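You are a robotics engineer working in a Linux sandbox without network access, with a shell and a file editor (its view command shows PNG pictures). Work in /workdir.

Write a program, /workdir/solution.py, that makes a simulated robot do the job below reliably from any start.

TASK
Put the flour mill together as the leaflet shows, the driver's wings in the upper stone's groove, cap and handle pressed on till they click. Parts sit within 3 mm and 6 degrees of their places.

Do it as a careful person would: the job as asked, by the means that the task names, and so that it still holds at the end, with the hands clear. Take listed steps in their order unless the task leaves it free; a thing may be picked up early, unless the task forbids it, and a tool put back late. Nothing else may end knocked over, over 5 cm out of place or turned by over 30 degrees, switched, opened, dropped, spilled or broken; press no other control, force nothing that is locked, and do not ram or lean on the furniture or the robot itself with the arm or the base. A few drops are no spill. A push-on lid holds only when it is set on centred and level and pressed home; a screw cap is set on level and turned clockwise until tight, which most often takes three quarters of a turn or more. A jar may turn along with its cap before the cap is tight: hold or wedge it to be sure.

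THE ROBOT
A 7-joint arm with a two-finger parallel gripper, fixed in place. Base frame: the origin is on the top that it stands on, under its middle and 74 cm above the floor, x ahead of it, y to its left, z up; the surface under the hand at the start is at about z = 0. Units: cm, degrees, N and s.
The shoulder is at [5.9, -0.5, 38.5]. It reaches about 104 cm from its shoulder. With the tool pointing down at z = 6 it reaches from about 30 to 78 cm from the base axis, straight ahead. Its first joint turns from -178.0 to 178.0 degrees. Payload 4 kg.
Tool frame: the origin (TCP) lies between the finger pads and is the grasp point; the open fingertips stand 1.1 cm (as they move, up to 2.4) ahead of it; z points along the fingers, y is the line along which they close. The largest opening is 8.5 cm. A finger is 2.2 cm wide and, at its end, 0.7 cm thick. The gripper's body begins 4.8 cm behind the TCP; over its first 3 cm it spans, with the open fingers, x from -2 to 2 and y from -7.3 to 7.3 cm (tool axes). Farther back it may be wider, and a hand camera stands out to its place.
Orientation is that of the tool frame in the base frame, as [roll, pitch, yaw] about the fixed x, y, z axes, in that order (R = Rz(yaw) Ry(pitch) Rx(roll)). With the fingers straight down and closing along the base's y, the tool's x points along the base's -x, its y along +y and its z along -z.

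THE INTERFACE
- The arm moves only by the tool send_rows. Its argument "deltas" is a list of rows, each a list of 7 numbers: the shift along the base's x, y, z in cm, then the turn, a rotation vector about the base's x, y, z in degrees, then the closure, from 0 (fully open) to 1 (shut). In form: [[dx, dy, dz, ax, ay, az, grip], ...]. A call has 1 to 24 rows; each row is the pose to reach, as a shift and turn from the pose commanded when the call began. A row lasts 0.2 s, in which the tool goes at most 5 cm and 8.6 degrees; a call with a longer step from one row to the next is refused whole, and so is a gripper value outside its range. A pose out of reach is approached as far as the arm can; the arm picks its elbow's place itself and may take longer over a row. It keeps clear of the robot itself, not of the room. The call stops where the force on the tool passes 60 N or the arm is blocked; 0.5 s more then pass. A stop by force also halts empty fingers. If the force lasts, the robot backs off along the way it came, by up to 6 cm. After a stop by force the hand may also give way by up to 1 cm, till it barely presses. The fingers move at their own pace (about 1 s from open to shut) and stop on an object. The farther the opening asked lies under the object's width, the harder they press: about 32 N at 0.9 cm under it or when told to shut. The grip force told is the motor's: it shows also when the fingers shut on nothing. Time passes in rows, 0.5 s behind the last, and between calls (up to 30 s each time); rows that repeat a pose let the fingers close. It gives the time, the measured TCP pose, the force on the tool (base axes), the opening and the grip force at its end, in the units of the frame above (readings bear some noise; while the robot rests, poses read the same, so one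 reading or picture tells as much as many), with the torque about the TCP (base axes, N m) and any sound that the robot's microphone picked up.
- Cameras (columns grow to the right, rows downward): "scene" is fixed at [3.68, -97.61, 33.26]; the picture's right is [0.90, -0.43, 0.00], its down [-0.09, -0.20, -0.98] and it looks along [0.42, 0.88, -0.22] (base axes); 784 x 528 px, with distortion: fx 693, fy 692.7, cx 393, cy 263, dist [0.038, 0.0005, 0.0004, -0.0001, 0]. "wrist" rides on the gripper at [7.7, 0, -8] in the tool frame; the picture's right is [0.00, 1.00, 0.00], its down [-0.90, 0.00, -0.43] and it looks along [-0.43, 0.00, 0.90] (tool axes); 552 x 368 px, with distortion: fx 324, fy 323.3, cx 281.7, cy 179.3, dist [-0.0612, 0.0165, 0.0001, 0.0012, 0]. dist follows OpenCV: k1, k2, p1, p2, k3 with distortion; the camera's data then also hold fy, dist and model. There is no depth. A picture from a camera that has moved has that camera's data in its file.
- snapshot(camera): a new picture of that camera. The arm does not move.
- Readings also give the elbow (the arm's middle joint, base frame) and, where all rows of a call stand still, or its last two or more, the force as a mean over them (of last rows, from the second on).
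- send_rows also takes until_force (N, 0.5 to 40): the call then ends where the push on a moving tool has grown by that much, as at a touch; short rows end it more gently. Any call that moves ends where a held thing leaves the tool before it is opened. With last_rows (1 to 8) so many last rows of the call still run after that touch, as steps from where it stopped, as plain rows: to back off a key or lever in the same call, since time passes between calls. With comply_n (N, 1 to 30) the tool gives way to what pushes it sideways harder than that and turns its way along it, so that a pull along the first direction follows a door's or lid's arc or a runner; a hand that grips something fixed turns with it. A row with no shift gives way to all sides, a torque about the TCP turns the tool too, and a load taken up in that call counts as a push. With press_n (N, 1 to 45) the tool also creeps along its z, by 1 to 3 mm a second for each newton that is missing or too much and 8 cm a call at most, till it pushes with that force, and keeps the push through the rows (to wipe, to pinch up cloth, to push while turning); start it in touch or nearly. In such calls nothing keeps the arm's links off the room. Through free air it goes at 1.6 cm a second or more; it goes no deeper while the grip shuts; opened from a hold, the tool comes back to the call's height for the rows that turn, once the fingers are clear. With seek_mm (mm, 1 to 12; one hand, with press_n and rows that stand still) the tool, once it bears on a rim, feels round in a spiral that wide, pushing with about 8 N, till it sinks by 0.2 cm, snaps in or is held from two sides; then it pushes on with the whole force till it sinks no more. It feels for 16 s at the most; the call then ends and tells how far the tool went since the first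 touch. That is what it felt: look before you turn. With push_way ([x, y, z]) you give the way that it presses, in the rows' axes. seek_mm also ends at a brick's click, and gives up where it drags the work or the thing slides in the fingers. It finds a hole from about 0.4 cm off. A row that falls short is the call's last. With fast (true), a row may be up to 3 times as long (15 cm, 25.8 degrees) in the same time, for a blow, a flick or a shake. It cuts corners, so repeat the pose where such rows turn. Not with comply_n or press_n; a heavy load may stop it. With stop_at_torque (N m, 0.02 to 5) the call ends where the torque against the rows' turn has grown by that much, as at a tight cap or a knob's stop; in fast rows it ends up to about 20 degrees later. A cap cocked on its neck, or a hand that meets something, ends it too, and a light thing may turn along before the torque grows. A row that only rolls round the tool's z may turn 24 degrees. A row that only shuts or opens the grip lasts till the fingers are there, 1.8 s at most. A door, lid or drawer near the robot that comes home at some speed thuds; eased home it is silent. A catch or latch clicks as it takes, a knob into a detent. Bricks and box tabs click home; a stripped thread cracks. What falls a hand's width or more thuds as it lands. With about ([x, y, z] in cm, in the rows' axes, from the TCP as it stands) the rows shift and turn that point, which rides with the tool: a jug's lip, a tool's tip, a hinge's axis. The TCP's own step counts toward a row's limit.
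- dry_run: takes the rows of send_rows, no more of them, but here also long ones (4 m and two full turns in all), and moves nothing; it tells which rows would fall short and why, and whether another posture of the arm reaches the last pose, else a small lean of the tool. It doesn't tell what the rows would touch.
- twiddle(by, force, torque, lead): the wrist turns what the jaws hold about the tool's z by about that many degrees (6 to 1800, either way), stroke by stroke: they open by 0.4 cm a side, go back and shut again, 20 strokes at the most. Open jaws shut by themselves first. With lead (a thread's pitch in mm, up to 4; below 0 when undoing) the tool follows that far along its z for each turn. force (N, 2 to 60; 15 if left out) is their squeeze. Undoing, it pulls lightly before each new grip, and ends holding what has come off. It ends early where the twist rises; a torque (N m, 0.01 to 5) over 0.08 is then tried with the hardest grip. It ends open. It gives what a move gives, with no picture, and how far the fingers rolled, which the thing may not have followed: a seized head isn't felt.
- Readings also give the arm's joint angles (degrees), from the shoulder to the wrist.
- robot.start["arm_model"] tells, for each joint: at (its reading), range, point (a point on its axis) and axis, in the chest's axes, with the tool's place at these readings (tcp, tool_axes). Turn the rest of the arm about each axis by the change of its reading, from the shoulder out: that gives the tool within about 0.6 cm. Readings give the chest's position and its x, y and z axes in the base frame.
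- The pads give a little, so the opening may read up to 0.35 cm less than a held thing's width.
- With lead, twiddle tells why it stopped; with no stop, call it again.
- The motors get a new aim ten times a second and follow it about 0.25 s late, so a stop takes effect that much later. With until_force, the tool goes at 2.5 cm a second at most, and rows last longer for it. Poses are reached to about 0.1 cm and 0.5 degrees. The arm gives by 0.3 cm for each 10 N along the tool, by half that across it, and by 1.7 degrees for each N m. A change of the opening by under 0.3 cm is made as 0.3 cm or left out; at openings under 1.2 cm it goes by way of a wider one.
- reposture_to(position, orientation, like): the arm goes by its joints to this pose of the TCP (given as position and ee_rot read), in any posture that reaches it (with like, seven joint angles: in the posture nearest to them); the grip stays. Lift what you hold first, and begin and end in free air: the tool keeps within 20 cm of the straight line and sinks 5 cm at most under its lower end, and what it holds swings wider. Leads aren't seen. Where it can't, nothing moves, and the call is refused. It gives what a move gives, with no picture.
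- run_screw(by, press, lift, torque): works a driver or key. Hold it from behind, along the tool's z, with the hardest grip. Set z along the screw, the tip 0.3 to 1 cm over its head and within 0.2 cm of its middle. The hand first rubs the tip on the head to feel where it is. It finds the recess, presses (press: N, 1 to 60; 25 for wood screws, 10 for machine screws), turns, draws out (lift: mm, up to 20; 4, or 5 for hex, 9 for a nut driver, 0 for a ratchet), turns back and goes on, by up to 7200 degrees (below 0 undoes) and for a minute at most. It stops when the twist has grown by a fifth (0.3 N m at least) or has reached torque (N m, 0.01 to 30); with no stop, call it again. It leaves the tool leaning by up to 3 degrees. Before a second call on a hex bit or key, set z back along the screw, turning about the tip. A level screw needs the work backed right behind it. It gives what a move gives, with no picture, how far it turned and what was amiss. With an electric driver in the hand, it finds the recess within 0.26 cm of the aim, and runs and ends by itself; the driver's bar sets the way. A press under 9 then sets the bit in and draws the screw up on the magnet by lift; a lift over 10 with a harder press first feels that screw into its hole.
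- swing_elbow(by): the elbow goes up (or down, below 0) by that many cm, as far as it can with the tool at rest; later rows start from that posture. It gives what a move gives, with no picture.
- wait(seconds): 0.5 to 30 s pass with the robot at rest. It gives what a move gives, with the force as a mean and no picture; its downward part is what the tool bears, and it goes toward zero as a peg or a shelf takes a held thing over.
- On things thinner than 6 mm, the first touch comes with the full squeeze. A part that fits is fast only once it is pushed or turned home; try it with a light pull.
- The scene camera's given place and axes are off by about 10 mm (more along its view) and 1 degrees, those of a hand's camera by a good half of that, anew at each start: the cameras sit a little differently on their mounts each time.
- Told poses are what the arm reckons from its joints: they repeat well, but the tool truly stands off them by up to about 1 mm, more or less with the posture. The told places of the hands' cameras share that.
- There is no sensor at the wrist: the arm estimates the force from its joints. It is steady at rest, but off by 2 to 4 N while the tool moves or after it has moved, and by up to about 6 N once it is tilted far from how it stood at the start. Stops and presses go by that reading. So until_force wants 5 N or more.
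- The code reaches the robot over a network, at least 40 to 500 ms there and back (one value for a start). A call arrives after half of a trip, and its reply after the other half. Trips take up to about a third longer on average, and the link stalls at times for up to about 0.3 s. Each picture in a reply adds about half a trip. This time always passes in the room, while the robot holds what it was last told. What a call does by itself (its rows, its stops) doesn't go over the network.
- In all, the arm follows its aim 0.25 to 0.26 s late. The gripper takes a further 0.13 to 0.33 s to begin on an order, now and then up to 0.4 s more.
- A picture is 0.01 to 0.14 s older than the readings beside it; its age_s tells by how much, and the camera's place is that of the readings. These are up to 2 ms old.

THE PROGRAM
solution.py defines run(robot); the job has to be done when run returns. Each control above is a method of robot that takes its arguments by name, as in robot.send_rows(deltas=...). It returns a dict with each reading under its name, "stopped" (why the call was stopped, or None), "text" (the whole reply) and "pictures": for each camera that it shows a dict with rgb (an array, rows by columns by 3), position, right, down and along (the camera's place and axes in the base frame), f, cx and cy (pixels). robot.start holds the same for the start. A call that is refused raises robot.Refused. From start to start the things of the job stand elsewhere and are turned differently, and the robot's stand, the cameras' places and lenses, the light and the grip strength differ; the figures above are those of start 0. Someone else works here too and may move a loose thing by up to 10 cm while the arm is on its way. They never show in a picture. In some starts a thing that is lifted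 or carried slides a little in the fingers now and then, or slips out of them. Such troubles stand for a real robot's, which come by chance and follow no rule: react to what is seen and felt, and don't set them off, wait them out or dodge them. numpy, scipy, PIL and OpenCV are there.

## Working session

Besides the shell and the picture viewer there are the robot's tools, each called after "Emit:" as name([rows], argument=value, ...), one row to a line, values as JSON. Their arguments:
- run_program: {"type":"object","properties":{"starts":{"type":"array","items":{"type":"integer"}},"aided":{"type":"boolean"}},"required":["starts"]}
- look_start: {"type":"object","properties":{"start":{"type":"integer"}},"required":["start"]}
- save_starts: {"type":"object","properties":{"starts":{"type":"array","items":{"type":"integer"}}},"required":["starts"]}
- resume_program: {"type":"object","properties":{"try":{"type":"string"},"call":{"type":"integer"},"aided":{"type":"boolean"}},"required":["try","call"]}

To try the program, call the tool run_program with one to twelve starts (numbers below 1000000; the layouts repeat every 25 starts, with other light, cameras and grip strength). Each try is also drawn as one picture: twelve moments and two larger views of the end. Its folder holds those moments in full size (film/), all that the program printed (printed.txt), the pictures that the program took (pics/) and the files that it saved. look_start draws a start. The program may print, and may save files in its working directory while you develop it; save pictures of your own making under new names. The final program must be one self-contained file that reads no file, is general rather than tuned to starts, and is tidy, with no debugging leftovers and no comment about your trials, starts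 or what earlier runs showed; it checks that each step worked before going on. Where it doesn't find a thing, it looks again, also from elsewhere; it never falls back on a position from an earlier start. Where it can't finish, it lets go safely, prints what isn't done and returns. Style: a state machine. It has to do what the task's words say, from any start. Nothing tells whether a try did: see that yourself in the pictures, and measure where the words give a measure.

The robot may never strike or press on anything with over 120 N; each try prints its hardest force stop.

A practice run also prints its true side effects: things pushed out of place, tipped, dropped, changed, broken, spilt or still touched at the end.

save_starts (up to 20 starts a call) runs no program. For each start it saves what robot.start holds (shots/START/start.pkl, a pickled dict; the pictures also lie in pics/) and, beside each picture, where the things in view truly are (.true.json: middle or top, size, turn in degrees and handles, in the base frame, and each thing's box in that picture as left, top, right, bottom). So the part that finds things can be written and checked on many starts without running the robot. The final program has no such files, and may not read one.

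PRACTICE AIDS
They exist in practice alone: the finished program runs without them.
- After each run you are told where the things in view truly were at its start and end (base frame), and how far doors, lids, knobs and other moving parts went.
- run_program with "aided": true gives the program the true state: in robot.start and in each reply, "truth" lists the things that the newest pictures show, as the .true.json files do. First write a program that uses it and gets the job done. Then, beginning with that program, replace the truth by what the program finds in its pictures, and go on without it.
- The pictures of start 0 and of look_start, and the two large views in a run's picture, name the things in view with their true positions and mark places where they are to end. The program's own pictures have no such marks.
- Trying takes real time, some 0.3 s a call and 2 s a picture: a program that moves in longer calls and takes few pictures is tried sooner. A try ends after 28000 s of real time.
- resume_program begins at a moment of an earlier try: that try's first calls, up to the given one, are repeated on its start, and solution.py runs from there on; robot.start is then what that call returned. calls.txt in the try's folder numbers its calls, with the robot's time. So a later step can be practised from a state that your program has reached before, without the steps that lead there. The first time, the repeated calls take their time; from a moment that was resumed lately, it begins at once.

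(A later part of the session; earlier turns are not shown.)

```bash
cd /workdir; sed -n 1,340p src/n_job.py
```

```text
# ----------------------------------------------------------------------------
# The job, as a state machine
# ----------------------------------------------------------------------------

# seat: the part's pose in the mill's frame. entry: how far from the seat it first meets anything.
# guide: the part that it has to line up with there. bed: the part that it lines up with in the end.
# short: how far from the seat the fingers take it. snug: within that of the seat, a touch means that it is on.
# finish: the state that brings it home once it is let go. way: the side from which it comes.
# cocks: up to what height over the seat it can get stuck at a slant.
Step = namedtuple("Step", "name seat entry guide bed short snug finish way cocks",
                  defaults=(0.0, 0.35, "check", Z, 0.0))
SPINDLE_FOOT = 4.0
SPINDLE_TIP = SPINDLE_FOOT + SPINDLE_LENGTH


def threaded(name, height, guide, bed, **more):
    return Step(name, shift(z=height), SPINDLE_TIP - height, guide, bed, **more)


STEPS = [
    Step("bed stone", shift(z=DECK), BUSH_TOP - DECK, "housing", "housing"),
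    Step("runner stone", shift(z=DECK + STONE), 0.0, "housing", "housing"),
    Step("spindle", shift(z=SPINDLE_FOOT), DECK + 2 * STONE - SPINDLE_FOOT, "housing", "housing", snug=2.6),
    threaded("driver", 9.8, "spindle", "runner stone"),
    threaded("spring", 12.2, "spindle", "driver"),
    threaded("hoop", DECK, "housing", "runner stone", short=2.2, snug=4.7, finish="rock", cocks=4.7),
    threaded("hopper", 11.0, "hoop", "housing"),
    threaded("bar", 14.9, "spindle", "hopper", cocks=3.6),
    threaded("crank", 16.6, "spindle", "bar", cocks=3.0),
    threaded("cap", 18.2, "spindle", "spindle", snug=0.8, finish="click"),
    Step("handle", shift(PIN_AT, 0, 17.4), PIN_TOP - 0.8, "crank", "crank", snug=0.8, finish="click"),
    Step("drawer", shift(0, FRONT, SILL), 7.8, "housing", "housing", short=2.9, snug=3.5, finish="shut", way=-Y),
]
HOVER, SLIDE, TOUCH, BACKLASH = 1.3, 2.0, 7.0, 7.5
MOST_SETBACKS, MOST_PECKS, MOST_PUSHES, MOST_NUDGES, MOST_PARKS = 12, 24, 24, 3, 4


class Job(Scout):
    """Each state is a method that does one thing, checks it, and names the next state."""

    def __init__(self, robot):
        super().__init__(robot)
        self.step, self.done = STEPS[0], []
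        self.setbacks, self.trouble, self.shunned = 0, None, []
        self.nudges, self.parks = Counter(), Counter()
        self.clicks_before, self.mill_in_doubt = 0, False
        self.grip = self.source = self.target = self.as_gripped = None
        self.parking = False
        self.turned, self.drop, self.way_out = np.eye(4), 0.0, Z

    @property
    def next_look(self):
        return "inspect" if self.step.name in self.done else "check"

    @property
    def clicked(self):
        return self.arm.clicks > self.clicks_before

    @property
    def entry(self):
        return 0.0 if self.parking else self.step.entry

    @property
    def way(self):
        return Z if self.parking else self.world.at["housing"][:3, :3] @ self.step.way

    @property
    def overreach(self):
        """By how much a stone lay farther out than the shoulder lifts it with ease."""
        return max(stance(self.source.tool)[1] - 86, 0) * self.step.name.endswith("stone")

    def run(self, state="start"):
        while state != "end":
            dbg("==", state, self.step.name); checkpoint(self, state)  #dbg
            try:
                state = getattr(self, state)()
            except Exception as trouble:
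                dbg("!! setback", state, trouble if isinstance(trouble, Setback) else "CRASH " + __import__("traceback").format_exc())  #dbg
                self.setbacks, self.trouble = self.setbacks + 1, f"{self.step.name}: {trouble}"
                state = "recover" if self.setbacks <= MOST_SETBACKS else "give_up"

    def count_setback(self):
        """Notes a setback that the state itself has an answer to."""
        self.setbacks += 1
        if self.setbacks > MOST_SETBACKS:
            raise Setback("it has been tried too often")

    def mill_frame(self, name):
        """The mill's frame as a seated part has it: moved to that part's axis at its top, and turned with it."""
        housing, part = self.world.at["housing"], PARTS[name]
        local = inverse(housing) @ self.world.at[name]
        top = apply(local, (0, 0, part.shape.corners[:, 2].max()))
        return housing @ shift(*top[:2]) @ turn(z=wrap(heading(local[:3, 0]), part.period) if part.period else 0)

    def track(self, height):
        """The pose of the part on its way down, at a height over its seat."""
        if self.parking:
            return raised(self.target.at, height)
        step = self.step
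        high = step.entry - 1.9
        low = max(high - 1.5, 0.3 * high)
        share = np.interp(height, (low, high), (0, 1)) if high > 0 else 1
        frame = between(self.mill_frame(step.bed), self.mill_frame(step.guide), share)
        return pose(self.way * height + Z * min(height / 10, 0.2) * (1 - self.way[2])) @ frame @ step.seat @ self.turned

    def height(self):
        """How far the held part is over its seat."""
        return (self.arm.tool @ self.in_hand - self.track(0))[:3, 3] @ self.way

    def on_mill(self, at):
        """Whether a part at this pose is over the place where it belongs."""
        seat = self.world.at["housing"] @ self.step.seat
        return np.linalg.norm(at[:2, 3] - seat[:2, 3]) < 2.5 and at[2, 3] > seat[2, 3] - 1.5

    def holding(self):
        return abs(self.arm.opening - self.grip.width) < max(0.25, 0.15 * self.grip.width)

    def must_hold(self):
        if not self.holding():
            self.shunned.append(self.grip)
            raise Setback("it is not in the fingers")

    def start(self):
        self.survey(20 * (self.setbacks % 3) - 60 * (self.setbacks % 3 == 2))
        return "locate"

    def locate(self):
        if len(self.done) >= LIMIT: return "end"  #dbg
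        self.passed_over = ("housing", *self.done)
        if self.mill_in_doubt:
            self.find_mill()
        if len(self.done) == len(STEPS):
            return "inspect"
        self.step = STEPS[len(self.done)]
        name, enough = self.step.name, SURE - 0.04 if self.setbacks > 1 else FOUND
        if not (name in self.world.at and self.measure(name) > enough or self.find(name)):
            raise Setback("it is not to be seen")
        return "plan"

    def move_mill(self, to):
        """Notes a new pose of the housing. What is on it goes along."""
        move = to @ inverse(self.world.at["housing"])
        for name in ("housing", *self.done):
            self.world.at[name] = move @ self.world.at[name]

    def find_mill(self):
        before = self.world.at["housing"]
        found = self.measure("housing") > FOUND or self.find("housing")
        now, self.world.at["housing"] = self.world.at.get("housing"), before
        if not found:
            raise Setback("the mill is not to be seen")
        self.move_mill(now if now[:3, 0] @ before[:3, 0] > 0 else now @ shift(y=-2.5) @ turn(z=180))
        self.mill_in_doubt = False

    def see_mill(self, views):
        """Makes sure that the mill still stands where it stood, give or take a little."""
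        shape, views = PARTS["housing"].shape, self.screened(views, "housing")
        belief = leeway((0.1, 0.1, 0.01), (0.01, 0.01, 0.3))
        at = fit(shape, self.world.at["housing"], views, belief, (3, 2, 1.5, 1, 1))[0]
        dbg("mill", likeness(shape, at, views), err("housing", at))  #dbg
        if likeness(shape, at, views)[0] < FOUND - 0.1:
            self.find_mill()
        else:
            self.move_mill(at)

    def mill_has_moved(self, view):
        """Whether a picture that should show the housing fairly well shows it gone from its place."""
        shape, at, views = PARTS["housing"].shape, self.world.at["housing"], self.screened([view], "housing")
        return view.open_to(apply(at, shape.specks)).mean() > 0.22 and not stays(shape, at, views, 10.0, 0.14)

    def plan(self):
        step, self.parking = self.step, False
        self.drop = 0.0 if self.on_mill(self.world.at[step.name]) else step.short
        goal = pose(self.way * self.drop) @ self.world.at["housing"] @ step.seat
        move = plan_move(self.world, step.name, goal, step.entry * self.way[2] + HOVER, self.shunned)
        if move is None:
            return "make_room"
        self.grip, self.source, self.target, self.parking = move
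        self.parks[step.name] += self.parking
        if self.parking and self.parks[step.name] > MOST_PARKS:
            self.shunned.append(self.grip)
            self.count_setback()
        self.turned, self.drop = (np.eye(4), 0.0) if self.parking else (inverse(goal) @ self.target.at, self.drop)
        dbg("plan", self.grip.cost, self.grip.tool[:3, 3], self.source.cost, stance(self.source.tool), self.source.opening, self.target.cost, stance(self.target.tool), self.target.opening, self.parking)  #dbg
        return "pick"

    def make_room(self):
        """Where no grip will do, looks at the loose parts next to the wanted one, and sets one of them aside."""
        world, wanted = self.world, self.step.name
        self.count_setback()

        def distance(step):
            shape = PARTS[step.name].shape
            return cloud_gap(world.at[step.name], shape.bounds, apply(world.at[wanted], PARTS[wanted].shape.cloud), 9)

        loose = [step for step in STEPS if step.name in world.at and step.name not in (wanted, "spindle", *self.done)]
        for step in sorted((step for step in loose if distance(step) < 4), key=distance):
            before = distance(step)
            if self.measure(step.name) < FOUND:
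                del world.at[step.name]
            if step.name not in world.at or distance(step) > before + 0.5:
                return "plan"
            move = plan_aside(world, step.name)
            if move:
                self.grip, self.source, self.target, self.parking = move
                self.step, self.turned, self.drop = step, np.eye(4), 0.0
                return "pick"
        return "locate"

    def grasp(self, above):
        """Comes down on the part from a height, if it is still where it was seen, and closes the fingers on it."""
        name, arm, grip = self.step.name, self.arm, self.grip
        shape, at, up = PARTS[name].shape, self.source.at, self.source.way
        self.way_out = up
        self.go(within_reach(pose(up * above) @ self.source.tool))
        arm.open_to(self.source.opening)
        views = self.screened([self.snap()], name)
        at = fit(shape, at, views, leeway((0.1, 0.1, 0.04), (0.3, 0.3, 1)), (3, 2, 1.5, 1, 1))[0]
        dbg("before pick", likeness(shape, at, views), change(self.source.at, at)); show("pick", views, shape, at)  #dbg
        if name not in self.done and not stays(shape, at, views, 10.0, 0.22):
            raise Setback("it has moved")
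        tool = at @ grip.tool
        if not (arm.line(pose(up * 3) @ tool, 1.0, until_force=12) and arm.line(tool, 0.3, until_force=9)):
            if apart(arm.tool, tool) > 0.45:
                self.shunned.append(grip)
                raise Setback("the fingers met something")
        arm.open_to(0)
        off = apply(inverse(arm.tool), tool[:3, 3])
        dbg("gripped", arm.opening, grip.width, off)  #dbg
        if not self.holding():
            self.shunned.append(grip)
            raise Setback("the fingers did not close on it")
        self.held, self.way_out = name, way_up(tool)
        self.in_hand = self.as_gripped = shift(off[0], 0, off[2]) @ inverse(grip.tool)

    def pick(self):
        at = self.source.at
        clear = self.entry + HOVER + SLIDE - (at[2, 3] - self.track(0)[2, 3]) if self.on_mill(at) else 0.0
        self.grasp(max(5.0, clear))
        self.clicks_before = self.arm.clicks
        if self.overreach:
            inward = unit((SHOULDER_AT - at[:3, 3]) * (1, 1, 0))
            self.arm.move_by(Z * 6 + inward * self.overreach, 0.12)
        else:
            self.arm.move_by(way_up(self.source.tool) * max(clear, 6.0 if self.held == "spindle" else 3.5), 0.6)
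        if not self.holding():
            self.shunned.append(self.grip)
            raise Setback("it did not come up with the fingers")
        return "carry"

    def see_held(self, earlier=()):
        """Finds how the part sits between the pads, from a new picture and earlier ones. Gives the picture."""
        part, view = PARTS[self.held], self.snap()
        self.must_hold()
        views = [each.taken_from(view.tool) for each in earlier] + self.screened([view], self.held)
        at = find_held(part, view.tool @ self.in_hand, self.grip, views)
        dbg("held", likeness(part.shape, at, views)[0], change(view.tool @ self.in_hand @ pose(self.grip.centre), at @ pose(self.grip.centre)), err(self.held, at)); show("held", views[-1:], part.shape, at)  #dbg
        self.in_hand = inverse(view.tool) @ at
        return view

    def see_guide(self, views):
        """Sets the place of the guide right, by the pictures that also show the held part."""
        name, world = self.step.guide, self.world
        shape, before = PARTS[name].shape, world.at[name]
        if name == "spindle":
            self.see_spindle(views, 0.3)
        else:
            belief = leeway((0.08, 0.08, 0.02), (0.05, 0.05, 0.3))
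            world.at[name] = fit(shape, before, self.screened(views, name), belief, (3, 2, 1.5, 1, 1))[0]
        dbg("guide", likeness(shape, world.at[name], views), change(before @ shift(z=shape.corners[:, 2].max()), world.at[name] @ shift(z=shape.corners[:, 2].max())), err(name, world.at[name])); show("guide", views[-1:], shape, world.at[name])  #dbg

    def see_spindle(self, views, lean):
        """Finds how the seated spindle leans and is turned."""
        shape, at = PARTS["spindle"].shape, self.world.at["spindle"]
        views, belief = self.screened(views, "spindle"), leeway((0.02, 0.02, 0.03), (lean, lean, 3 * lean))
        starts = [nudged(at, np.r_[0, 0, 0, step]) for step in lattice(1.5 * lean, 1.0)]
        fits = [fit(shape, start, views, belief, (3, 2, 1.5, 1, 1), STILL[0], at)[0] for start in starts]
        self.world.at["spindle"] = max(fits, key=lambda at: likeness(shape, at, views)[0])

    def carry(self):
        self.go(within_reach(raised(self.track(self.entry + HOVER), SLIDE) @ inverse(self.in_hand)), 3.0)
        return "align"

    def align(self):
        views = [self.see_held()]
        if not (self.parking or self.setbacks) and self.mill_has_moved(views[0]):
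            return "put_back"
        for _ in range(3):
            self.arm.line(self.track(self.entry + HOVER) @ inverse(self.in_hand), 0.5)
            before = self.in_hand
            views = [views[-1], self.see_held(views[-1:])]
            if apart(before, self.in_hand) < 0.3:
                break
        if not self.parking:
            self.see_guide(views)
        self.arm.line(self.track(self.entry + 0.7) @ inverse(self.in_hand), 0.3, until_force=TOUCH)
        return "insert"

    def descend(self, down_to, aside):
        """Lowers the held part along its track, a little aside of it, till it touches. False if it did."""
        start = self.height()
        heights = np.linspace(start, down_to, 2 + int(abs(start - down_to) / 0.14))[1:]
        fading = np.clip((heights + 1) / start, 0, 1) if start > 1 else np.ones(len(heights))
        poses = [nudged(self.track(height), aside * share) for height, share in zip(heights, fading)]
        free = self.arm.follow([at @ inverse(self.in_hand) for at in poses], until_force=TOUCH)
        dbg("  descend", free, self.height(), aside, self.arm.force, self.arm.clicks)  #dbg
        self.must_hold()
        return free

    def feel_for_seat(self, aside):
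        """Lowers the held part till it touches, even if it has not slid in the fingers as it seemed to."""
        tool = self.arm.tool
        slid = max((tool @ self.as_gripped - tool @ self.in_hand)[:3, 3] @ self.way, 0)
        if self.descend(-1.0 - slid, aside):
            self.see_held()
            if self.height() < -0.7 and not self.parking:
                raise Setback("it finds nothing to rest on")
        elif self.height() < -0.35:
            self.in_hand = inverse(self.arm.tool) @ pose(-self.way * self.height()) @ self.arm.tool @ self.in_hand

    def rub(self):
        """Slides and turns the caught part to and fro under a light push, so that it can drop in."""
        at, phases = self.track(self.height() - 0.15), np.linspace(0, 2 * math.pi, 72)
        across = self.mill_frame(self.step.bed)[:3, 1]
        self.arm.follow([nudged(at, np.r_[across * 0.18 * math.sin(phase), Z * 2.5 * math.sin(6 * phase)])
                         @ inverse(self.in_hand) for phase in phases], until_force=15)

    def insert(self):
        """Lowers the part to its seat. Where it catches, lifts it a hair and tries again beside that place."""
        aside, pecks, caught, snug = np.zeros(6), 0, math.inf, 0.35 if self.parking else self.step.snug
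        for _ in range(MOST_PECKS):
            if self.drop:
                self.descend(self.drop, aside)
            else:
                self.feel_for_seat(aside)
            if self.height() < max(snug, self.drop + 0.2):
                return "release"
            if self.height() < caught - 0.4:
```

```bash
cd /workdir; sed -n 340,680p src/n_job.py
```

```text
            if self.height() < caught - 0.4:
                pecks = 0
            if pecks % 8 == 0:
                self.see_held()
                if self.height() < snug or self.parking:
                    return "release"
            caught, pecks = self.height(), pecks + 1
            if self.held == "driver" and caught < 1.1 and pecks % 2:
                aside = np.zeros(6)
                self.rub()
                continue
            spread = (0.12 if caught > self.entry - 0.5 or self.held == "spindle" else 0.06) * math.sqrt(pecks)
            aside = np.r_[apply(swing(Z, self.way) @ turn(z=137.5 * pecks), (spread, 0, 0)),
                          Z * (0, 1, -1)[pecks % 3] * min(pecks / 2, 5) * max(self.way[2], 0.2)]
            self.arm.move_by(self.way * 0.35, 0.35)
            self.arm.line(nudged(self.track(caught + 0.35), aside) @ inverse(self.in_hand), 0.3)
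        if caught < min(SLIDE, self.entry - 1.0):
            self.descend(-1.0, np.zeros(6))
            return "release"
        raise Setback("it does not go in")

    def let_go(self):
        arm, name = self.arm, self.held
        self.world.at[name] = arm.tool @ self.in_hand
        arm.open_to(self.target.opening)
        self.held = None
        self.way_out = self.target.way
        arm.move_by(self.way_out * max(5.0, self.entry * self.way[2] + 1.0), 0.8)
        arm.open_to(FULL_OPENING)

    def release(self):
        self.let_go()
        return "locate" if self.parking else self.step.finish

    def put_back(self):
        """Frees the hand, so as to look for the mill afresh."""
        self.target, self.parking, self.drop, self.mill_in_doubt = self.source, True, 0.0, True
        self.count_setback()
        return "carry"

    def proud(self):
        """How far from its seat the part is thought to be."""
        return (self.world.at[self.step.name] - self.track(0))[:3, 3] @ self.way

    def best_pushers(self, choices, opening):
        """Of several sets of tool poses, given in the frame of the seated part, the set that suits the arm best."""
        home, cloud, spin = self.track(0), self.world.cloud(self.step.name), self.arm.stance()[5]

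        def cost(tool):
            cramped = max(1.0 - self.world.room(tool, opening, cloud), 0)
            return effort(tool) + 10 * cramped + abs(stance(tool)[5] - spin) / 200

        return min(([home @ each for each in choice] for choice in choices), key=lambda tools: sum(map(cost, tools)))

    def rock(self):
        """Works the snug hoop down over the stones, with the open fingertips on one side and the other in turn."""
        arm, on_rim = self.arm, shift(3.5, 0, 5.4) @ turn(y=25) @ shift(-1.1, 0, fingertip(FULL_OPENING))
        tools = self.best_pushers([[turn(z=yaw + side) @ on_rim @ turn(z=side + spin) @ DOWN for side in (0, 180)]
                                   for yaw in range(0, 180, 15) for spin in (0, 180)], FULL_OPENING)
        sides, gains, lead = [self.proud()] * 2, [1.0, 1.0], 1.0
        for k in range(MOST_PUSHES):
            side = k % 2
            self.go(raised(tools[side], max(sides) + 1.4))
            arm.line(raised(tools[side], max(min(sides) - lead, -1.1)), 0.3, until_force=36)
            height = (arm.tool - tools[side])[2, 3]
            dbg("  rock", height, arm.force)  #dbg
            gains[side], sides[side] = sides[side] - height, height
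            lead += 0.2 * (gains[side] < 0.4)
            arm.move_by(Z * 2.5, 0.8)
            self.world.at["hoop"] = self.track(max(*sides, 0))
            if height < -0.5 or max(gains) < 0.15 and (max(sides) < 0.2 or lead > 2.2):
                break
        return "check"

    def level(self):
        """Presses a cocked hoop down at the highest point of its rim, with the shut fingertips."""
        arm, at = self.arm, inverse(self.track(0)) @ self.world.at["hoop"]
        uphill = unit(Z - at[:3, 2] * at[2, 2])
        x, y, z = apply(at, (0, 0, 5.4)) + 5.6 * uphill
        on_rim = shift(x, y, 5.4) @ turn(z=heading(uphill)) @ shift(0.35, 0, fingertip(0))
        tool, = self.best_pushers([[on_rim @ turn(z=side) @ DOWN] for side in (0, 180)], 0)
        arm.open_to(0)
        self.go(raised(tool, z - 4.0))
        arm.line(raised(tool, max(z - 8.0, -0.5)), 0.2, until_force=36)
        dbg("  level", z - 5.4, (arm.tool - tool)[2, 3], arm.force)  #dbg
        arm.move_by(Z * 6, 0.8)
        arm.open_to(FULL_OPENING)
        return "check"

    def click(self):
        """Presses the part home with the shut fingertips, harder each time, till it clicks."""
        arm, top = self.arm, PARTS[self.step.name].shape.corners[:, 2].max()
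        tool, = self.best_pushers([[shift(z=top + fingertip(0)) @ turn(z=yaw) @ DOWN] for yaw in range(0, 360, 15)], 0)
        arm.open_to(0)
        self.go(raised(tool, self.proud() + 1.4))
        arm.line(raised(tool, -1.0), 0.2, until_force=TOUCH)
        dbg("  touch", (arm.tool - tool)[2, 3], arm.force, arm.clicks)  #dbg
        for force in (9, 13, 17, 21, 26, 31, 38, 45):
            if not self.clicked:
                arm.follow([arm.aim] * 6, press_n=force)
                dbg("  press", force, (arm.tool - tool)[2, 3], arm.force, arm.clicks)  #dbg
        self.world.at[self.step.name] = self.track(max((arm.tool - tool)[2, 3], 0))
        arm.move_by(Z * 5, 0.8)
        arm.open_to(FULL_OPENING)
        return "check"

    def shut(self):
        """Pushes the drawer in by its knob, with the side of the shut fingers."""
        arm = self.arm
        tool, = self.best_pushers([[shift(0, -3.4, 0.7) @ turn(x=lean) @ turn(z=yaw) @ DOWN @ shift(z=-fingertip(0))]
                                   for lean in (0, 10, 20) for yaw in (-90, 90)], 0)
        arm.open_to(0)
        self.go(pose(self.way * (self.proud() + 1.6)) @ tool)
        arm.line(pose(self.way * -0.8) @ tool, 0.2, until_force=TOUCH)
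        dbg("  touch", (arm.tool - tool)[:3, 3] @ self.way, arm.force, arm.clicks)  #dbg
        self.world.at["drawer"] = self.track(max((arm.tool - tool)[:3, 3] @ self.way, 0))
        arm.move_by(self.way * 2, 0.8)
        arm.move_by(Z * 6)
        arm.open_to(FULL_OPENING)
        return self.next_look

    def see_placed(self, views, left_at):
        """The best match for a part that is home, on its way there, cocked or beside its seat: likeness and pose."""
        step, part, home = self.step, PARTS[self.step.name], self.track(0)
        shape, yaws = part.shape, range(-48, 49, 6) if part.period else [0]

        def best_fit(poses, reach, starts=()):
            guesses, moves = [], lattice(reach, 0.15)
            for at in poses:
                scores = likeness(shape, at, views, moves, 0.1)
                guesses.append((scores.max(), pose(moves[scores.argmax()]) @ at))
            fits = [fit(shape, at, views, leeway(0.3, 3), (3, 2, 2, 1.5, 1.5, 1, 1))[0]
                    for at in [*starts] + [at for _, at in leading(guesses, 3 if starts else 9)]]
            return max(((likeness(shape, at, views)[0], at) for at in fits), key=score_of)

        level = best_fit(map(self.track, np.arange(0, self.entry + 1, 0.4)), 0.6, [left_at, home])
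        if not step.cocks or level[0] > 0.4 and apart(level[1], home) < (0.5 if part.period else 0.3):
            return level
        cocked = best_fit([nudged(at @ turn(z=yaw), np.r_[0, 0, 0, tip], apply(at, Z * shape.middle[2] / 2))
                           for tip, yaw in product(lattice(3.6, 1.0) * 6, yaws)
                           for at in map(self.track, np.arange(np.linalg.norm(tip) / 14, step.cocks, 0.4))], 0.6)
        other = max(cocked, best_fit([home @ turn(z=yaw) for yaw in yaws], 3.0), key=score_of)
        return other if other[0] > level[0] + 0.02 else level

    def see_runner(self, views):
        """Finds where the hoop has shoved the runner stone."""
        shape = PARTS["runner stone"].shape
        at = best_turn(shape, self.world.at["runner stone"], views, 20)
        self.world.at["runner stone"] = fit(shape, at, views, leeway((0.3, 0.3, 0.03), (0.2, 0.2, 3)))[0]
        dbg("runner", self.off_axis("runner stone") @ self.world.at["housing"][:3, :2], self.off_axis("hoop") @ self.world.at["housing"][:3, :2], self.groove_turn(), err("runner stone", self.world.at["runner stone"]))  #dbg

    def check(self):
        """Looks whether the part sits in its place."""
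        name, world = self.step.name, self.world
        shape, left_at = PARTS[name].shape, world.at[name]
        world.at[name] = self.track(0)
        centre = apply(world.at[name], shape.middle)
        tip = apply(world.at["spindle"], [Z * SPINDLE_LENGTH]) if "spindle" in self.done + [name] else None
        views = self.look(centre if tip is None or name == "drawer" else (centre + tip[0]) / 2, 22, 38, 3, name)
        self.see_mill(views)
        score, at = self.see_placed(self.screened(views, name), left_at)
        world.at[name] = at
        if tip is not None and any(view.open_to(tip)[0] for view in self.screened(views, "spindle")):
            self.see_spindle(views, 1.0)
            dbg("spindle", change(np.eye(4), inverse(world.at["housing"]) @ world.at["spindle"]), err("spindle", world.at["spindle"]))  #dbg
        if name == "hoop" and self.misfit(self.step)[1] < 0.35:
            self.see_runner(self.screened(views, "runner stone"))
        dbg("check", score, self.misfit(self.step), err(name, at)); show("check", views, shape, at, [(PARTS["spindle"].shape, world.at["spindle"])])  #dbg
        if score < FOUND - 0.08:
            self.count_setback()
            world.at[name] = left_at
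            if not self.find(name):
                world.at[name] = left_at
                raise Setback("it is not to be seen")
            return "plan"
        return self.verdict()

    def verdict(self):
        """Says how to go on from where the part was just seen."""
        step = self.step
        aside, height = self.misfit(step)
        if step.finish == "click":
            home = self.clicked
        else:
            home = height < 0.35 and aside < (0.2 if step.finish == "shut" else 1.3)
        if not home:
            self.count_setback()
            beside = np.linalg.norm((self.track(self.proud()) - self.world.at[step.name])[:3, 3])
            if step.finish == "check" or beside > 1.2 + (step.finish == "rock") or self.proud() > step.snug:
                return "plan"
            return "level" if step.finish == "rock" and angle(self.world.at["hoop"][:3, 2], Z) > 4 else step.finish
        if step.name == "runner stone" and self.wants_nudge(step):
            return "straighten"
        if step.name == "hoop" and self.wants_grind():
            return "grind"
        self.done.append(step.name)
        self.setbacks, self.shunned = 0, []
        self.world.pile = DECK + STONE * min(len(self.done), 2)
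        return "locate"

    def true_place(self, step, at):
        """Of the poses in which a part is in its place, the nearest to a pose."""
        seat, period = self.world.at["housing"] @ step.seat, PARTS[step.name].period
        yaw = heading((inverse(seat) @ at)[:3, 0])
        return seat @ turn(z=yaw - wrap(yaw, period) if period else yaw)

    def misfit(self, step):
        """How far any point of a part is beside its place, and how far above or below."""
        at, corners = self.world.at[step.name], PARTS[step.name].shape.corners
        off = apply(at, corners) - apply(self.true_place(step, at), corners)
        return np.array([np.linalg.norm(off[:, :2], axis=1).max(), np.abs(off[:, 2]).max()])

    def wants_nudge(self, step):
        return self.misfit(step)[0] > 0.22 and self.nudges[step.name] < MOST_NUDGES

    def straighten(self):
        """Pinches a part that is on but out of true, and slides it to its place."""
        step, world = self.step, self.world
        self.nudges[step.name] += 1
        site = Site(world, PARTS[step.name], world.at[step.name], world.cloud(step.name))
        _, self.grip, self.source, self.target = best_move(site, site, self.shunned)
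        if self.grip is None:
            return self.next_look
        dbg("plan", self.grip.cost, self.grip.tool[:3, 3], self.source.cost, stance(self.source.tool), self.source.opening)  #dbg
        self.grasp(5.0)
        self.see_held()
        at = self.arm.tool @ self.in_hand
        move = change(at, self.true_place(step, at)) * (1, 1, 0, 0, 0, 1)
        self.arm.line(nudged(self.arm.tool, move, at[:3, 3]), 0.1, until_force=TOUCH)
        dbg("nudged", move, self.arm.force, self.arm.stopped)  #dbg
        self.let_go()
        return self.next_look

    def off_axis(self, name):
        return (apply(self.world.at[name], PARTS[name].shape.middle) - self.world.at["housing"][:3, 3]) * (1, 1, 0)

    def groove_turn(self):
        return wrap(heading((inverse(self.world.at["housing"]) @ self.world.at["runner stone"])[:3, 0]), 180)

    def wants_grind(self):
        off = max(np.linalg.norm(self.off_axis(name)) for name in ("hoop", "runner stone"))
        return (off > 0.19 or abs(self.groove_turn()) > 3) and self.nudges["spindle"] < MOST_NUDGES

    def grind(self):
        """Sets the runner stone true by the spindle; the hoop goes along. The driver can only shove the stone
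        across its groove, so the stone gets a quarter turn, then the shove, and is turned back."""
        arm, askew = self.arm, self.groove_turn()
        self.nudges["spindle"] += 1
        foot = self.world.at["housing"] @ shift(z=SPINDLE_FOOT)
        lean = np.clip(4.0 * self.off_axis("runner stone") @ foot[:3, 0], -1.9, 1.9)
        path = [(0, askew), (lean, askew), (lean, 95), (-lean, 95), (-lean, -BACKLASH), (-lean, 0), (0, 0)]
        side = min(range(0, 360, 90), key=lambda side: abs(stance(foot @ turn(z=side + 45) @ DOWN)[5]))
        tools = [foot @ turn(y=tip) @ shift(z=SHOULDER) @ turn(z=side + yaw) @ DOWN for tip, yaw in path]
        arm.open_to(3.0)
        self.go(raised(tools[0], 5.0))
        if arm.line(tools[0], 0.4, until_force=9):
            arm.open_to(0)
            for tool in tools[1:]:
                arm.line(tool, 0.15 if angle(tool[:3, 0], arm.aim[:3, 0]) < 20 else 0.7, until_force=15)
                dbg("  grind", arm.stopped, arm.force, change(tool, arm.tool))  #dbg
            arm.open_to(3.0)
        arm.move_by(Z * 5, 0.8)
        arm.open_to(FULL_OPENING)
        return "check"

    def inspect(self):
        """Looks the whole mill over, and has what is out of true set right."""
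        world, steps = self.world, {step.name: step for step in STEPS}
        views = self.look(apply(world.at["housing"], (1.5, -1.5, 13)), 27, 35, 3)
        views += self.look(apply(world.at["housing"], (0, FRONT, 6)), 26, 40, 1, "drawer")
        self.see_mill(views)
        astray = []
        for name in ("hoop", "hopper", "bar", "crank", "cap", "handle", "drawer"):
            shape, seen = PARTS[name].shape, self.screened(views, name)
            at = self.mill_frame("crank") @ steps[name].seat if name in ("cap", "handle") else world.at[name]
            at = best_turn(shape, at, seen, 12) if name in ("bar", "crank") else at
            world.at[name] = fit(shape, at, seen, leeway(0.3, (1, 1, 3)), (3, 2, 2, 1.5, 1.5, 1, 1))[0]
            dbg("inspect", name, likeness(shape, world.at[name], seen), self.misfit(steps[name]), err(name, world.at[name]))  #dbg
            if self.misfit(steps[name]).max() > 0.5 or likeness(shape, world.at[name], seen)[0] < 0.12:
                astray.append(name)
        show("inspect", views, PARTS["hopper"].shape + PARTS["housing"].shape.moved(shift(z=-11)), world.at["hopper"], [(PARTS[n].shape, world.at[n]) for n in ("bar", "crank", "cap", "handle", "drawer")])  #dbg
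        for name, state in (("bar", "straighten"), ("cap", "straighten"), ("handle", "straighten"), ("drawer", "shut")):
            if self.wants_nudge(steps[name]):
                self.step = steps[name]
                self.nudges[name] += state == "shut"
                return state
        print("Not quite in place: " + ", ".join(astray) if astray else "The mill is put together.")
        return "end"

    def lift_clear(self):
        """Takes the held part back out the way it went in."""
        if self.way[2] < 0.5 and self.height() < self.entry + 0.5:
            self.arm.line(self.track(self.entry + HOVER) @ inverse(self.in_hand), 0.6, until_force=15)
        self.arm.move_by(Z * np.clip(self.entry + HOVER + SLIDE - self.height(), 2, 16), 0.6, until_force=15)

    def back_off(self):
        """Gets the empty fingers clear of whatever they were at."""
        arm = self.arm
        if self.grip and arm.opening < FULL_OPENING - 0.5:
            arm.open_to(max(arm.opening, min(self.grip.width + 0.8, FULL_OPENING)))
            arm.move_by(self.way_out * 6, 0.8, until_force=15)
        arm.open_to(FULL_OPENING)

    def recover(self):
        """Gets the hand clear after a setback, and goes on from what it has or has not in its fingers."""
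        if self.world.unseen_below:
            return "start"
        at = self.arm.tool @ self.in_hand if self.held else None
        if self.held and self.holding():
            if not self.parking and self.on_mill(at) and -0.7 < self.height() < self.step.snug:
                return "release"
            self.lift_clear()
            go_on = self.parking or self.setbacks % 2 or self.on_mill(self.source.at) or self.overreach
            return "carry" if go_on else "put_back"
        self.held = None
        self.back_off()
        if at is None:
            at = self.world.at.get(self.step.name)
        else:
            self.world.at[self.step.name] = raised(at, self.world.ledge(at[None, :3, 3])[0] - at[2, 3])
        return "check" if at is not None and self.on_mill(at) and self.step.name not in self.done else "locate"

    def give_up(self):
        """Sets down what it holds, gets clear, and tells what is left."""
        with suppress(Exception):
            if self.held and self.holding():
                with suppress(Setback):
                    self.lift_clear()
                    self.go(raised(self.source.at, self.entry + HOVER) @ inverse(self.in_hand), 3.0)
                self.arm.move_by(Z * (1 - self.arm.tool[2, 3]), 0.4, until_force=TOUCH)
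                self.let_go()
            self.back_off()
        left = ", ".join(step.name for step in STEPS[len(self.done):]) or "the last look over the mill"
        print(f"Not done: {left} ({self.trouble}).")
        return "end"


def run(robot):
    return dev_run(robot)  #dbg
    Job(robot).run()
```

```bash
cd /workdir; cat src/g_find.py; cat dev/t63.py; cat dev/t62.py
```

```text
# ----------------------------------------------------------------------------
# Finding things in pictures
# ----------------------------------------------------------------------------

PLAN = np.stack(np.meshgrid(np.arange(-40.0, 121), np.arange(-100.0, 101), indexing="ij"), -1)
SQUARES = PLAN.reshape(-1, 2)
STILL = np.zeros((1, 3))
FOUND, SURE = 0.36, 0.47


def score_of(guess):
    return guess[0]


def leading(guesses, count):
    return sorted(guesses, key=score_of, reverse=True)[:count]


def lattice(reach, step, axes=(X, Y)):
    """Shifts within a disc."""
    ticks = np.arange(-(reach // step), reach // step + 1) * step
    return np.array([a * axes[0] + b * axes[1] for a in ticks for b in ticks if math.hypot(a, b) <= reach + 1e-6])


def likeness(shape, at, views, moves=STILL, slack=0.0):
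    """From 0 to 1, for each shift of the pose: how well the views bear out the shape's edges and colours."""
    total, count = np.zeros(len(moves)), 0.3
    for view in views:
        scale = view.scale(apply(at, shape.middle))
        points, ways, faces, contour = outline(shape, at, view, max(3.0, scale * shape.radius / 11))
        if len(points) < 6:
            continue
        pixels, normals = across(view, points, ways)
        inward = view.pixels(points + 0.05 * unit(apply(at, shape.centres[faces]) - points)) - pixels
        inward = normals * np.sign((inward * normals).sum(1))[:, None]
        drift = view.pixels(points[:, None] + np.eye(3) * 0.5) - view.pixels(points[:, None] - np.eye(3) * 0.5)
        moved = pixels + np.tensordot(moves, drift, (1, 1))
        blur = max(1.0, 0.6 * slack * scale)
        edge = np.maximum.reduce([view.read(view.edges, moved + inward * k, bearings(normals))
                                  for k in np.linspace(-blur, blur, 3 if blur < 2.5 else 5)])
        stuff = shape.stuff[faces]
        if shape.stuff[0] == STEEL:  # its upright faces mirror the table
            stuff = np.where(np.abs(shape.normals[faces] @ at[2, :3]) < 0.3, MIRROR, stuff)
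        deep = 1.6 + blur + 0.15 * scale * (shape.stuff[0] == COIL)
        colour = (view.read(view.materials, moved + inward * deep, stuff)
                  - view.read(view.materials, moved - inward * deep, stuff) * contour)
        weights = np.bincount(stuff)[stuff] ** -0.5
        shown = view.open_to(apply(at, shape.specks)).mean()
        total += shown * np.where(stuff == MIRROR, edge * 0.8, (edge + colour) / 2) @ weights / weights.sum()
        count += shown
    return total / count


def stays(shape, at, views, reach, least):
    """Whether the views bear out a pose, and none beside it clearly better."""
    moves = np.r_[lattice(0.25, 0.2), lattice(reach, reach / 33)]
    scores = likeness(shape, at, views, moves)
    return scores[np.linalg.norm(moves, axis=1) < 0.3].max() >= max(least, scores.max() - 0.08)


def plan_map(stuff, heights, views):
    """For each square of the plan, how like a material it looks at its height."""
    points = np.c_[SQUARES, np.zeros(len(SQUARES)) + heights]
    total, count = np.zeros(len(points)), np.full(len(points), 0.2)
    for view in views:
        seen = view.open_to(points)
        total[seen] += view.read(view.materials, view.pixels(points[seen]), stuff)
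        count[seen] += 1
    return (total / count).reshape(PLAN.shape[:2])


def table_top(views):
    """For each square of the plan, how far inside the table's edge it lies, as far as the views show."""
    wooden = cv2.morphologyEx((plan_map(TIMBER, 0, views) > 0.6).astype(np.uint8), cv2.MORPH_OPEN, np.ones((5, 5)))
    _, labels, sizes, _ = cv2.connectedComponentsWithStats(wooden)
    top = np.zeros_like(wooden)
    if len(sizes) > 1:
        largest = labels == 1 + sizes[1:, cv2.CC_STAT_AREA].argmax()
        cv2.fillConvexPoly(top, cv2.convexHull(cv2.findNonZero(largest.astype(np.uint8))), 1)
    return cv2.distanceTransform(top, cv2.DIST_L2, 3)


def likely_spots(part, amount, free, allowed, count):
    """The places on the plan round which the amount of a part's material lies as it would round the part."""
    shape = part.shape
    size = math.ceil(shape.radius + 3)
    distance = np.hypot(*np.mgrid[-size:size + 1, -size:size + 1])
    radii = np.linalg.norm(part.sprawl[:, :2], axis=1)
    body = np.exp(-(distance[..., None] - radii) ** 2).sum(-1) / np.maximum(distance, 1)
    around = distance <= size
    amount = cv2.morphologyEx(amount, cv2.MORPH_TOPHAT, (distance <= size - 1).astype(np.uint8)) * free
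    patch = cv2.filter2D(amount, -1, body / body.sum() - around / around.sum()) * allowed
    spots = []
    while len(spots) < count and patch.max() > 0.01:
        spots.append(SQUARES[patch.argmax()])
        patch[np.linalg.norm(PLAN - spots[-1], axis=2) < max(3.0, 0.7 * shape.radius)] = 0
    return spots


def clearest(views, shape, at, count):
    """The views that show the most of a shape, and largest."""
    points = apply(at, shape.specks)
    worth = [view.open_to(points).mean() ** 2 / np.linalg.norm(view.eye - points.mean(0)) for view in views]
    return [views[k] for k in np.argsort(worth)[::-1][:count] if worth[k] > 0]


def search(part, spots, views, floor, reach, propped=False, hints=()):
    """The best match for a part that lies or is propped near a spot, or is as hinted: its merit and pose."""
    shape = part.shape
    coarse = max(1.0, shape.radius / 7)

    def best_shift(at, near, moves):
        scores = likeness(shape, at, near, moves, 0.3 * coarse)
        return scores.max(), pose(moves[scores.argmax()]) @ at, near

    def best_fit(guesses):
        fitted = [(settle(shape, at, near, 0.45 * coarse), near) for _, at, near in leading(guesses, 8) if near]
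        return max([(0.0, None)] + [(merit(shape, at, near, floor), at) for at, near in fitted], key=score_of)

    moves, lying = lattice(reach, 0.45 * coarse), []
    for spot in spots:
        site = shift(*spot, floor(np.array([spot]), 0.0)[0])
        near = clearest(views, shape, site @ part.rests[0], 4 if shape.radius < 15 else 7)
        for rest in part.rests:
            span = part.period if abs(rest[2, 2]) > 0.99 else 360
            yaws = np.linspace(0, span, max(1, round(span / min(30, 70 * coarse / shape.radius))), False)
            lying += [best_shift(site @ turn(z=yaw) @ rest, near, moves) for yaw in yaws]
    hinted = [best_fit([(0.0, at, clearest(views, shape, at, 4))]) for at in hints]
    best = max([best_fit(lying)] + hinted, key=score_of)
    if not propped or best[0] > SURE:
        return best
    moves = np.vstack([lattice(0.6 + 0.3 * shape.radius, 0.45) + Z * up for up in np.arange(-1.0, 2.6, 0.6)])
    leaning = []
    for (_, at, near), tip in product(leading(lying, 6), lattice(3.2, 1.0) * min(20.0, 70 / shape.radius)):
        tipped = nudged(at, np.r_[0, 0, 0, tip], apply(at, shape.middle))
        low, was = (apply(each, shape.corners)[:, 2].min() for each in (tipped, at))
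        leaning.append(best_shift(raised(tipped, was - low), near, moves))
    other = best_fit(leaning)
    return other if other[0] > best[0] + 0.03 else best


def stretches(views):
    """The ends of the straight stretches over the table on which the edges in two views agree."""
    found = [np.zeros((0, 2, 3))]
    for one, two in combinations(views, 2):
        planes = unit(np.cross(two.lines[:, 0], two.lines[:, 1]))
        depths = (planes @ (two.eye - one.eye))[:, None] / (np.einsum("nek,mk->nme", one.lines, planes) + 1e-9)
        ends = one.eye + depths[..., None] * one.lines[:, None]
        sides = np.einsum("nmek,mk->nme", np.cross(two.lines, (ends.mean(2) - two.eye)[:, :, None]), planes)
        length = np.linalg.norm(ends[:, :, 1] - ends[:, :, 0], axis=2)
        found.append(ends[(sides[..., 0] > 0) & (sides[..., 1] < 0) & (np.abs(length - 10) < 7)
                          & (np.abs(ends[..., 2] - 10) < 10.3).all(2) & (depths > 0).all(2)])
    return np.vstack(found)


def rod_poses(shape, ends, views):
    """Poses of a rod along those stretches that the views bear out best."""
    points = np.linspace(ends[:, 0], ends[:, 1], 8, axis=1).reshape(-1, 3)
    ways, support, count = unit(ends[:, 1] - ends[:, 0]), 0.0, 0.5
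    for view in views:
        pixels, normals = across(view, points, ways.repeat(8, 0))
        edge = np.maximum.reduce([view.read(view.edges, pixels + normals * k, bearings(normals)) for k in (-2, 0, 2)])
        seen = view.open_to(points)
        support, count = support + (edge * seen).reshape(-1, 8).mean(1), count + seen.reshape(-1, 8).mean(1)
    worth, guesses = support / count, []
    while len(guesses) < 160 and worth.max(initial=0) > 0.3:
        middle, way = ends[worth.argmax()].mean(0), ways[worth.argmax()]
        worth[(np.linalg.norm(np.cross(ends - middle, way), axis=2) < 0.7).all(1)] = 0
        for sign, roll in product((1, -1), (0, 45)):
            at = pose(middle) @ swing(Z, sign * way) @ turn(z=roll) @ pose(-shape.middle)
            moves = np.vstack([lattice(0.7, 0.3, at[:3, :2].T) + way * along for along in np.arange(-6, 6.1, 0.8)])
            scores = likeness(shape, at, clearest(views, shape, at, 4), moves, 0.25)
            guesses.append((scores.max(), pose(moves[scores.argmax()]) @ at))
    return [at for _, at in leading(guesses, 12)]


def merit(shape, at, views, floor):
    """The likeness, less something for a pose that is unusual, mostly hidden, afloat or sunk into the floor."""
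    points = apply(at, shape.cloud)
    sunk, floating = (floor(points, -0.4) - points[:, 2]).max(), (points[:, 2] - floor(points, 0.4)).min()
    amiss = min(max(sunk - 0.25, floating - 0.25, 0), 1) if shape.radius < 10 else 0
    if shape.stuff[0] == MIRROR:
        beyond = max(likeness(shape, at @ shift(z=end * SPINDLE_LENGTH), views)[0] for end in (1, -1))
        amiss += 5 * max(beyond - 0.12, 0)
    amiss += 5 * max(0.45 - max(view.open_to(points[::4]).mean() for view in views), 0)
    return likeness(shape, at, views)[0] - 0.15 * amiss - 0.02 * (at[2, 2] < 0.7) - 0.02 * (at[2, 2] < -0.5)


def narrowing(doubt, view, point):
    """The spreads, in pixels, by which to draw in a pose that is in doubt by some cm."""
    widest = max(2.0, doubt * view.scale(point))
    return np.geomspace(widest, 1.0, 5 + int(widest))


def settle(shape, at, views, doubt):
    """Fits a thing that lies loose, and may be tipped over a board's edge."""
    tips = 10 if shape.radius < 10 else 0.3
    belief = leeway((2, 2, 0.5), (tips, tips, 15))
    return fit(shape, at, views, belief, narrowing(doubt, views[0], at[:3, 3]))[0]


def polish(shape, at, views, floor):
    """Tries the fit again from poses near by, and stands the thing level if that fits as well."""
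    tip = min(15.0, 35 / shape.radius)
    at = best_turn(shape, at, views, 12, shape.middle)
    steps = np.diag([0, 0, 0.4, tip, tip, 0])[2:5]
    steps = np.vstack([np.zeros(6), steps, -steps])
    tries = [settle(shape, nudged(at, step, apply(at, shape.middle)), views, 0.15) for step in steps]
    score, at = max(((merit(shape, at, views, floor), at) for at in tries), key=score_of)
    if angle(at[:3, 2], Z) < tip:
        level = nudged(at, np.r_[0, 0, 0, rotvec(swing(at[:3, 2], Z))], apply(at, shape.middle))
        level = fit(shape, level, views, leeway((1, 1, 0.15), (0.02, 0.02, 10)), (2, 1.5, 1, 1))[0]
        under = floor(apply(level, shape.cloud), 0.0)
        borne = under.mean() > 0.6 * under.max() or not under.any()
        if merit(shape, level, views, floor) > score - 0.04 * borne:
            at = level
    return score, at


def groove_darkness(at, views):
    """How much darker the runner stone looks in its groove than beside it."""
    radii, sides = np.r_[np.linspace(2.1, 4.8, 15), np.linspace(-4.8, -2.1, 15)], np.linspace(-0.75, 0.75, 16)
    points = apply(at, [[(x, y, STONE) for y in sides] for x in radii])
    signs, total = np.where(np.abs(sides) > 0.46, 1 / 6, -1 / 10), 0.0
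    for view in views:
        seen = view.open_to(points.reshape(-1, 3)).reshape(points.shape[:2]).all(1)
        total += (np.log(sample(view.tones, view.pixels(points))[..., 0] + 8) @ signs)[seen].sum()
    return total / (len(radii) * len(views))


def best_turn(shape, at, views, span, about=STILL[0]):
    """The pose, turned about its own axis by up to span degrees to where it matches best."""
    def match(yaw):
        turned = nudged(at, np.r_[0, 0, 0, at[:3, 2] * yaw], apply(at, about))
        score = groove_darkness(turned, views) if shape.stuff[0] == SANDSTONE else likeness(shape, turned, views)[0]
        return score - 0.015 * abs(yaw) / span, turned

    return max(map(match, np.linspace(-span, span, 13)), key=score_of)[1]


def find_held(part, at, grip, views):
    """The pose of a part that was at a pose between the pads, and may have slid down, swung, drooped or twisted."""
    mirror = part.shape.stuff[0] == MIRROR
    shape, tool, pinched = part.shape.made_of(MIRROR) if mirror else part.shape, views[-1].tool, apply(at, grip.centre)
    hub = grip.centre - grip.tool[:3, 1] * (grip.centre @ grip.tool[:3, 1])
    down, closing = -way_up(tool), tool[:3, 1]
    aside = np.cross(down, closing)
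    lever, notch = np.cross(apply(at, shape.cloud.mean(0)) - pinched, -Z), min(6.0, 20 / shape.radius)
    axes = np.array([axis * math.copysign(notch, lever @ axis) for axis in (closing, aside, down)])
    overhung = abs(lever @ aside) > 2
    drops, droops, twists = np.arange(0, 2.6, 0.3), (0,), (0,)
    swings = range(6) if abs(lever @ closing) > 0.8 else (0, 1, -1, 2, -2) if overhung else (0,)
    if shape.stuff[0] in (GRANITE, SANDSTONE):
        drops, droops, twists = drops[:4], range(4), (0, 1, -1)

    def oddity(guess):
        step = change(at @ pose(grip.centre), guess @ pose(grip.centre))
        return (0.25 * abs(step[:3] @ aside) + 0.08 * min(abs(step[:3] @ down) / 0.4, 1)
                + 0.002 * math.hypot(step[3:] @ closing, step[3:] @ aside))

    moves, guesses = lattice(0.3, 0.1, (aside, down / 2)), []
    for drop, *notches in product(drops, swings, droops, twists):
        guess = nudged(at, np.r_[down * drop, notches @ axes], pinched)
        scores = likeness(shape, guess, views, moves, 0.08) - 0.25 * np.abs(moves @ aside)
        guesses.append((scores.max() - oddity(guess), pose(moves[scores.argmax()]) @ guess))
    tries, belief = [], leeway((0.06, 0.04, 0.06), 0.25 if mirror else 3 if overhung else 1, tool)
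    spreads = narrowing(0.15, views[-1], pinched)
    for guess in [at, guesses[0][1]] + [guess for _, guess in leading(guesses[1:], 7 if overhung else 3)]:
        guess = fit(shape, guess, views, belief, spreads, grip.centre if overhung else hub)[0]
        if part.period:
            guess = fit(shape, best_turn(shape, guess, views, 6, hub), views, belief, (2, 1.5, 1, 1), hub)[0]
        tries.append((likeness(shape, guess, views)[0] - oddity(guess), guess))
    return max(tries, key=score_of)[1]
# elbow against the wall in logged runs
exec(open('dev/off.py').read()); import re
AXES = (Z, Y, -Z, Y, -Z, Y, -Z); LINKS = (0, 0, UPPER_ARM, 0, FOREARM, 0, WRIST_TO_TCP)
def chain(joints):
    frames = [pose(SHOULDER_AT)]
    for axis, link, by in zip(AXES, LINKS, joints):
        frames.append(frames[-1] @ turn(*axis * by) @ shift(z=link))
    return frames[1:]
RES=[]
for d in [d for g in sys.argv[1:] for d in sorted(glob.glob('runs/'+g))]:
    cks=sorted(glob.glob(d+'/ck*'))
    if len(cks)<3: continue
    w=pickle.load(open(cks[-1],'rb'))[2]; W=World(); W.__dict__.update(w); leaf=apply(W.at['leaflet'],PARTS['leaflet'].shape.cloud); tree=KDTree(leaf); rows=[]; sw=0
    for l in open(d+'/log.txt'):
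        m=re.match(r'  \[(\d+)\] (\w*) (.*?) p=\[(.*?)\].* q=\[(.*?)\]',l)
        if not m: continue
        F=chain(eval(m[5])); tool=F[-1]@turn(z=180); e=F[3][:3,3]; n=elbow_for(tool); wr=F[5][:3,3]
        rows.append((W.to_wall(e),W.to_wall(n),W.to_wall(wr),tree.query(np.linspace(e,wr,8))[0].min(),np.linalg.norm(e-n),int(m[1]),np.linalg.norm(tool[:3,3]-eval(m[4]))))
        if m[2]=='swing_elbow': RES.append((np.linalg.norm(e-n),rows[-2][4],d[5:],m[1],m[3],m[5])); sw+=1
        if 'blocked (forearm' in l: print('   hit',np.round(rows[-1],1))
    r=np.array(rows); k=r[:,0].argmin()
    print(d[5:],'elbow-wall min %.1f at %d (nominal %.1f) | nominal min %.1f wrist-wall %.1f forearm-leaflet %.1f | drift p50 %.1f max %.1f swings %d fkerr %.1f'%(r[k,0],r[k,5],r[k,1],r[:,1].min(),r[:,2].min(),r[:,3].min(),np.median(r[:,4]),r[:,4].max(),sw,r[:,6].max()))
a=np.array([r[0] for r in RES]); print('after swing',np.percentile(a,[10,50,90,99,100]).round(1))
for r in sorted(RES,reverse=True)[:8]: print(np.round(r[:2],1),r[2:])
# does a plain least-squares step predict the arm's joints?
exec(open('dev/off.py').read()); import re
M=pickle.load(open('shots/0/start.pkl','rb'))['arm_model']; CH=np.array([0,0.01,38.46])
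P0=np.array(M['point'])+CH; A0=np.array(M['axis']); Q0=np.array(M['at']); T0=pose(np.array(M['tcp'])+CH,np.array(M['tool_axes']).T)
def fk(q):
    T=np.eye(4); P=[];A=[]
    for p,a,d in zip(P0,A0,q-Q0):
        P.append(apply(T,p)); A.append(T[:3,:3]@a); T=T@pose(p)@turn(*(a*d))@pose(-p)
    return T@T0,np.array(P),np.array(A)
def predict(q,goal,W,n=12):
    T=fk(q)[0]; start=T
    for k in range(n):
        aim=between(start,goal,(k+1)/n)
        for _ in range(2):
            T,P,A=fk(q); J=np.r_[np.radians(np.cross(A,T[:3,3]-P)).T,A.T]
            q=q+W*(np.linalg.pinv(J*W,1e-3)@change(T,aim))
    return q
cases=[]
for f in sorted(glob.glob('runs/044*/log.txt'))[:6]:
    prev=None
    for l in open(f):
        m=re.match(r'  \[(\d+)\] (\w*) (.*?) p=\[(.*?)\].* q=\[(.*?)\]',l)
        if not m: continue
        q=np.array(eval(m[5]),float); r=re.match(r'(\d+)x\[(.*?)\]',m[3])
        if r and prev is not None and 'stopped' not in l:
            d=np.array(eval(r[2]))[:6]
            if np.linalg.norm(d[3:])>25 and np.linalg.norm(d[:3])<12: cases.append((f[5:16],m[1],prev,d,q))
        prev=q
print(len(cases))
if __name__=='__main__':
  for W in (np.ones(7),np.array([1,1,1,1,1.3,1.3,1.3]),np.array([1,1,1,1,.8,.8,.8])):
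    E=[];D=[]
    for run,n,q0,d,q1 in cases[::3]:
        T=fk(q0)[0]; qp=predict(q0,nudged(T,d),W); e1=fk(q1)[1][3]
        E.append(np.linalg.norm(fk(qp)[1][3]-e1)); D.append(np.linalg.norm(fk(q0)[1][3]-e1))
    print(W,'elbow error',np.percentile(E,[50,90,99,100]).round(1),'elbow move',np.percentile(D,[50,90,99,100]).round(1))
```

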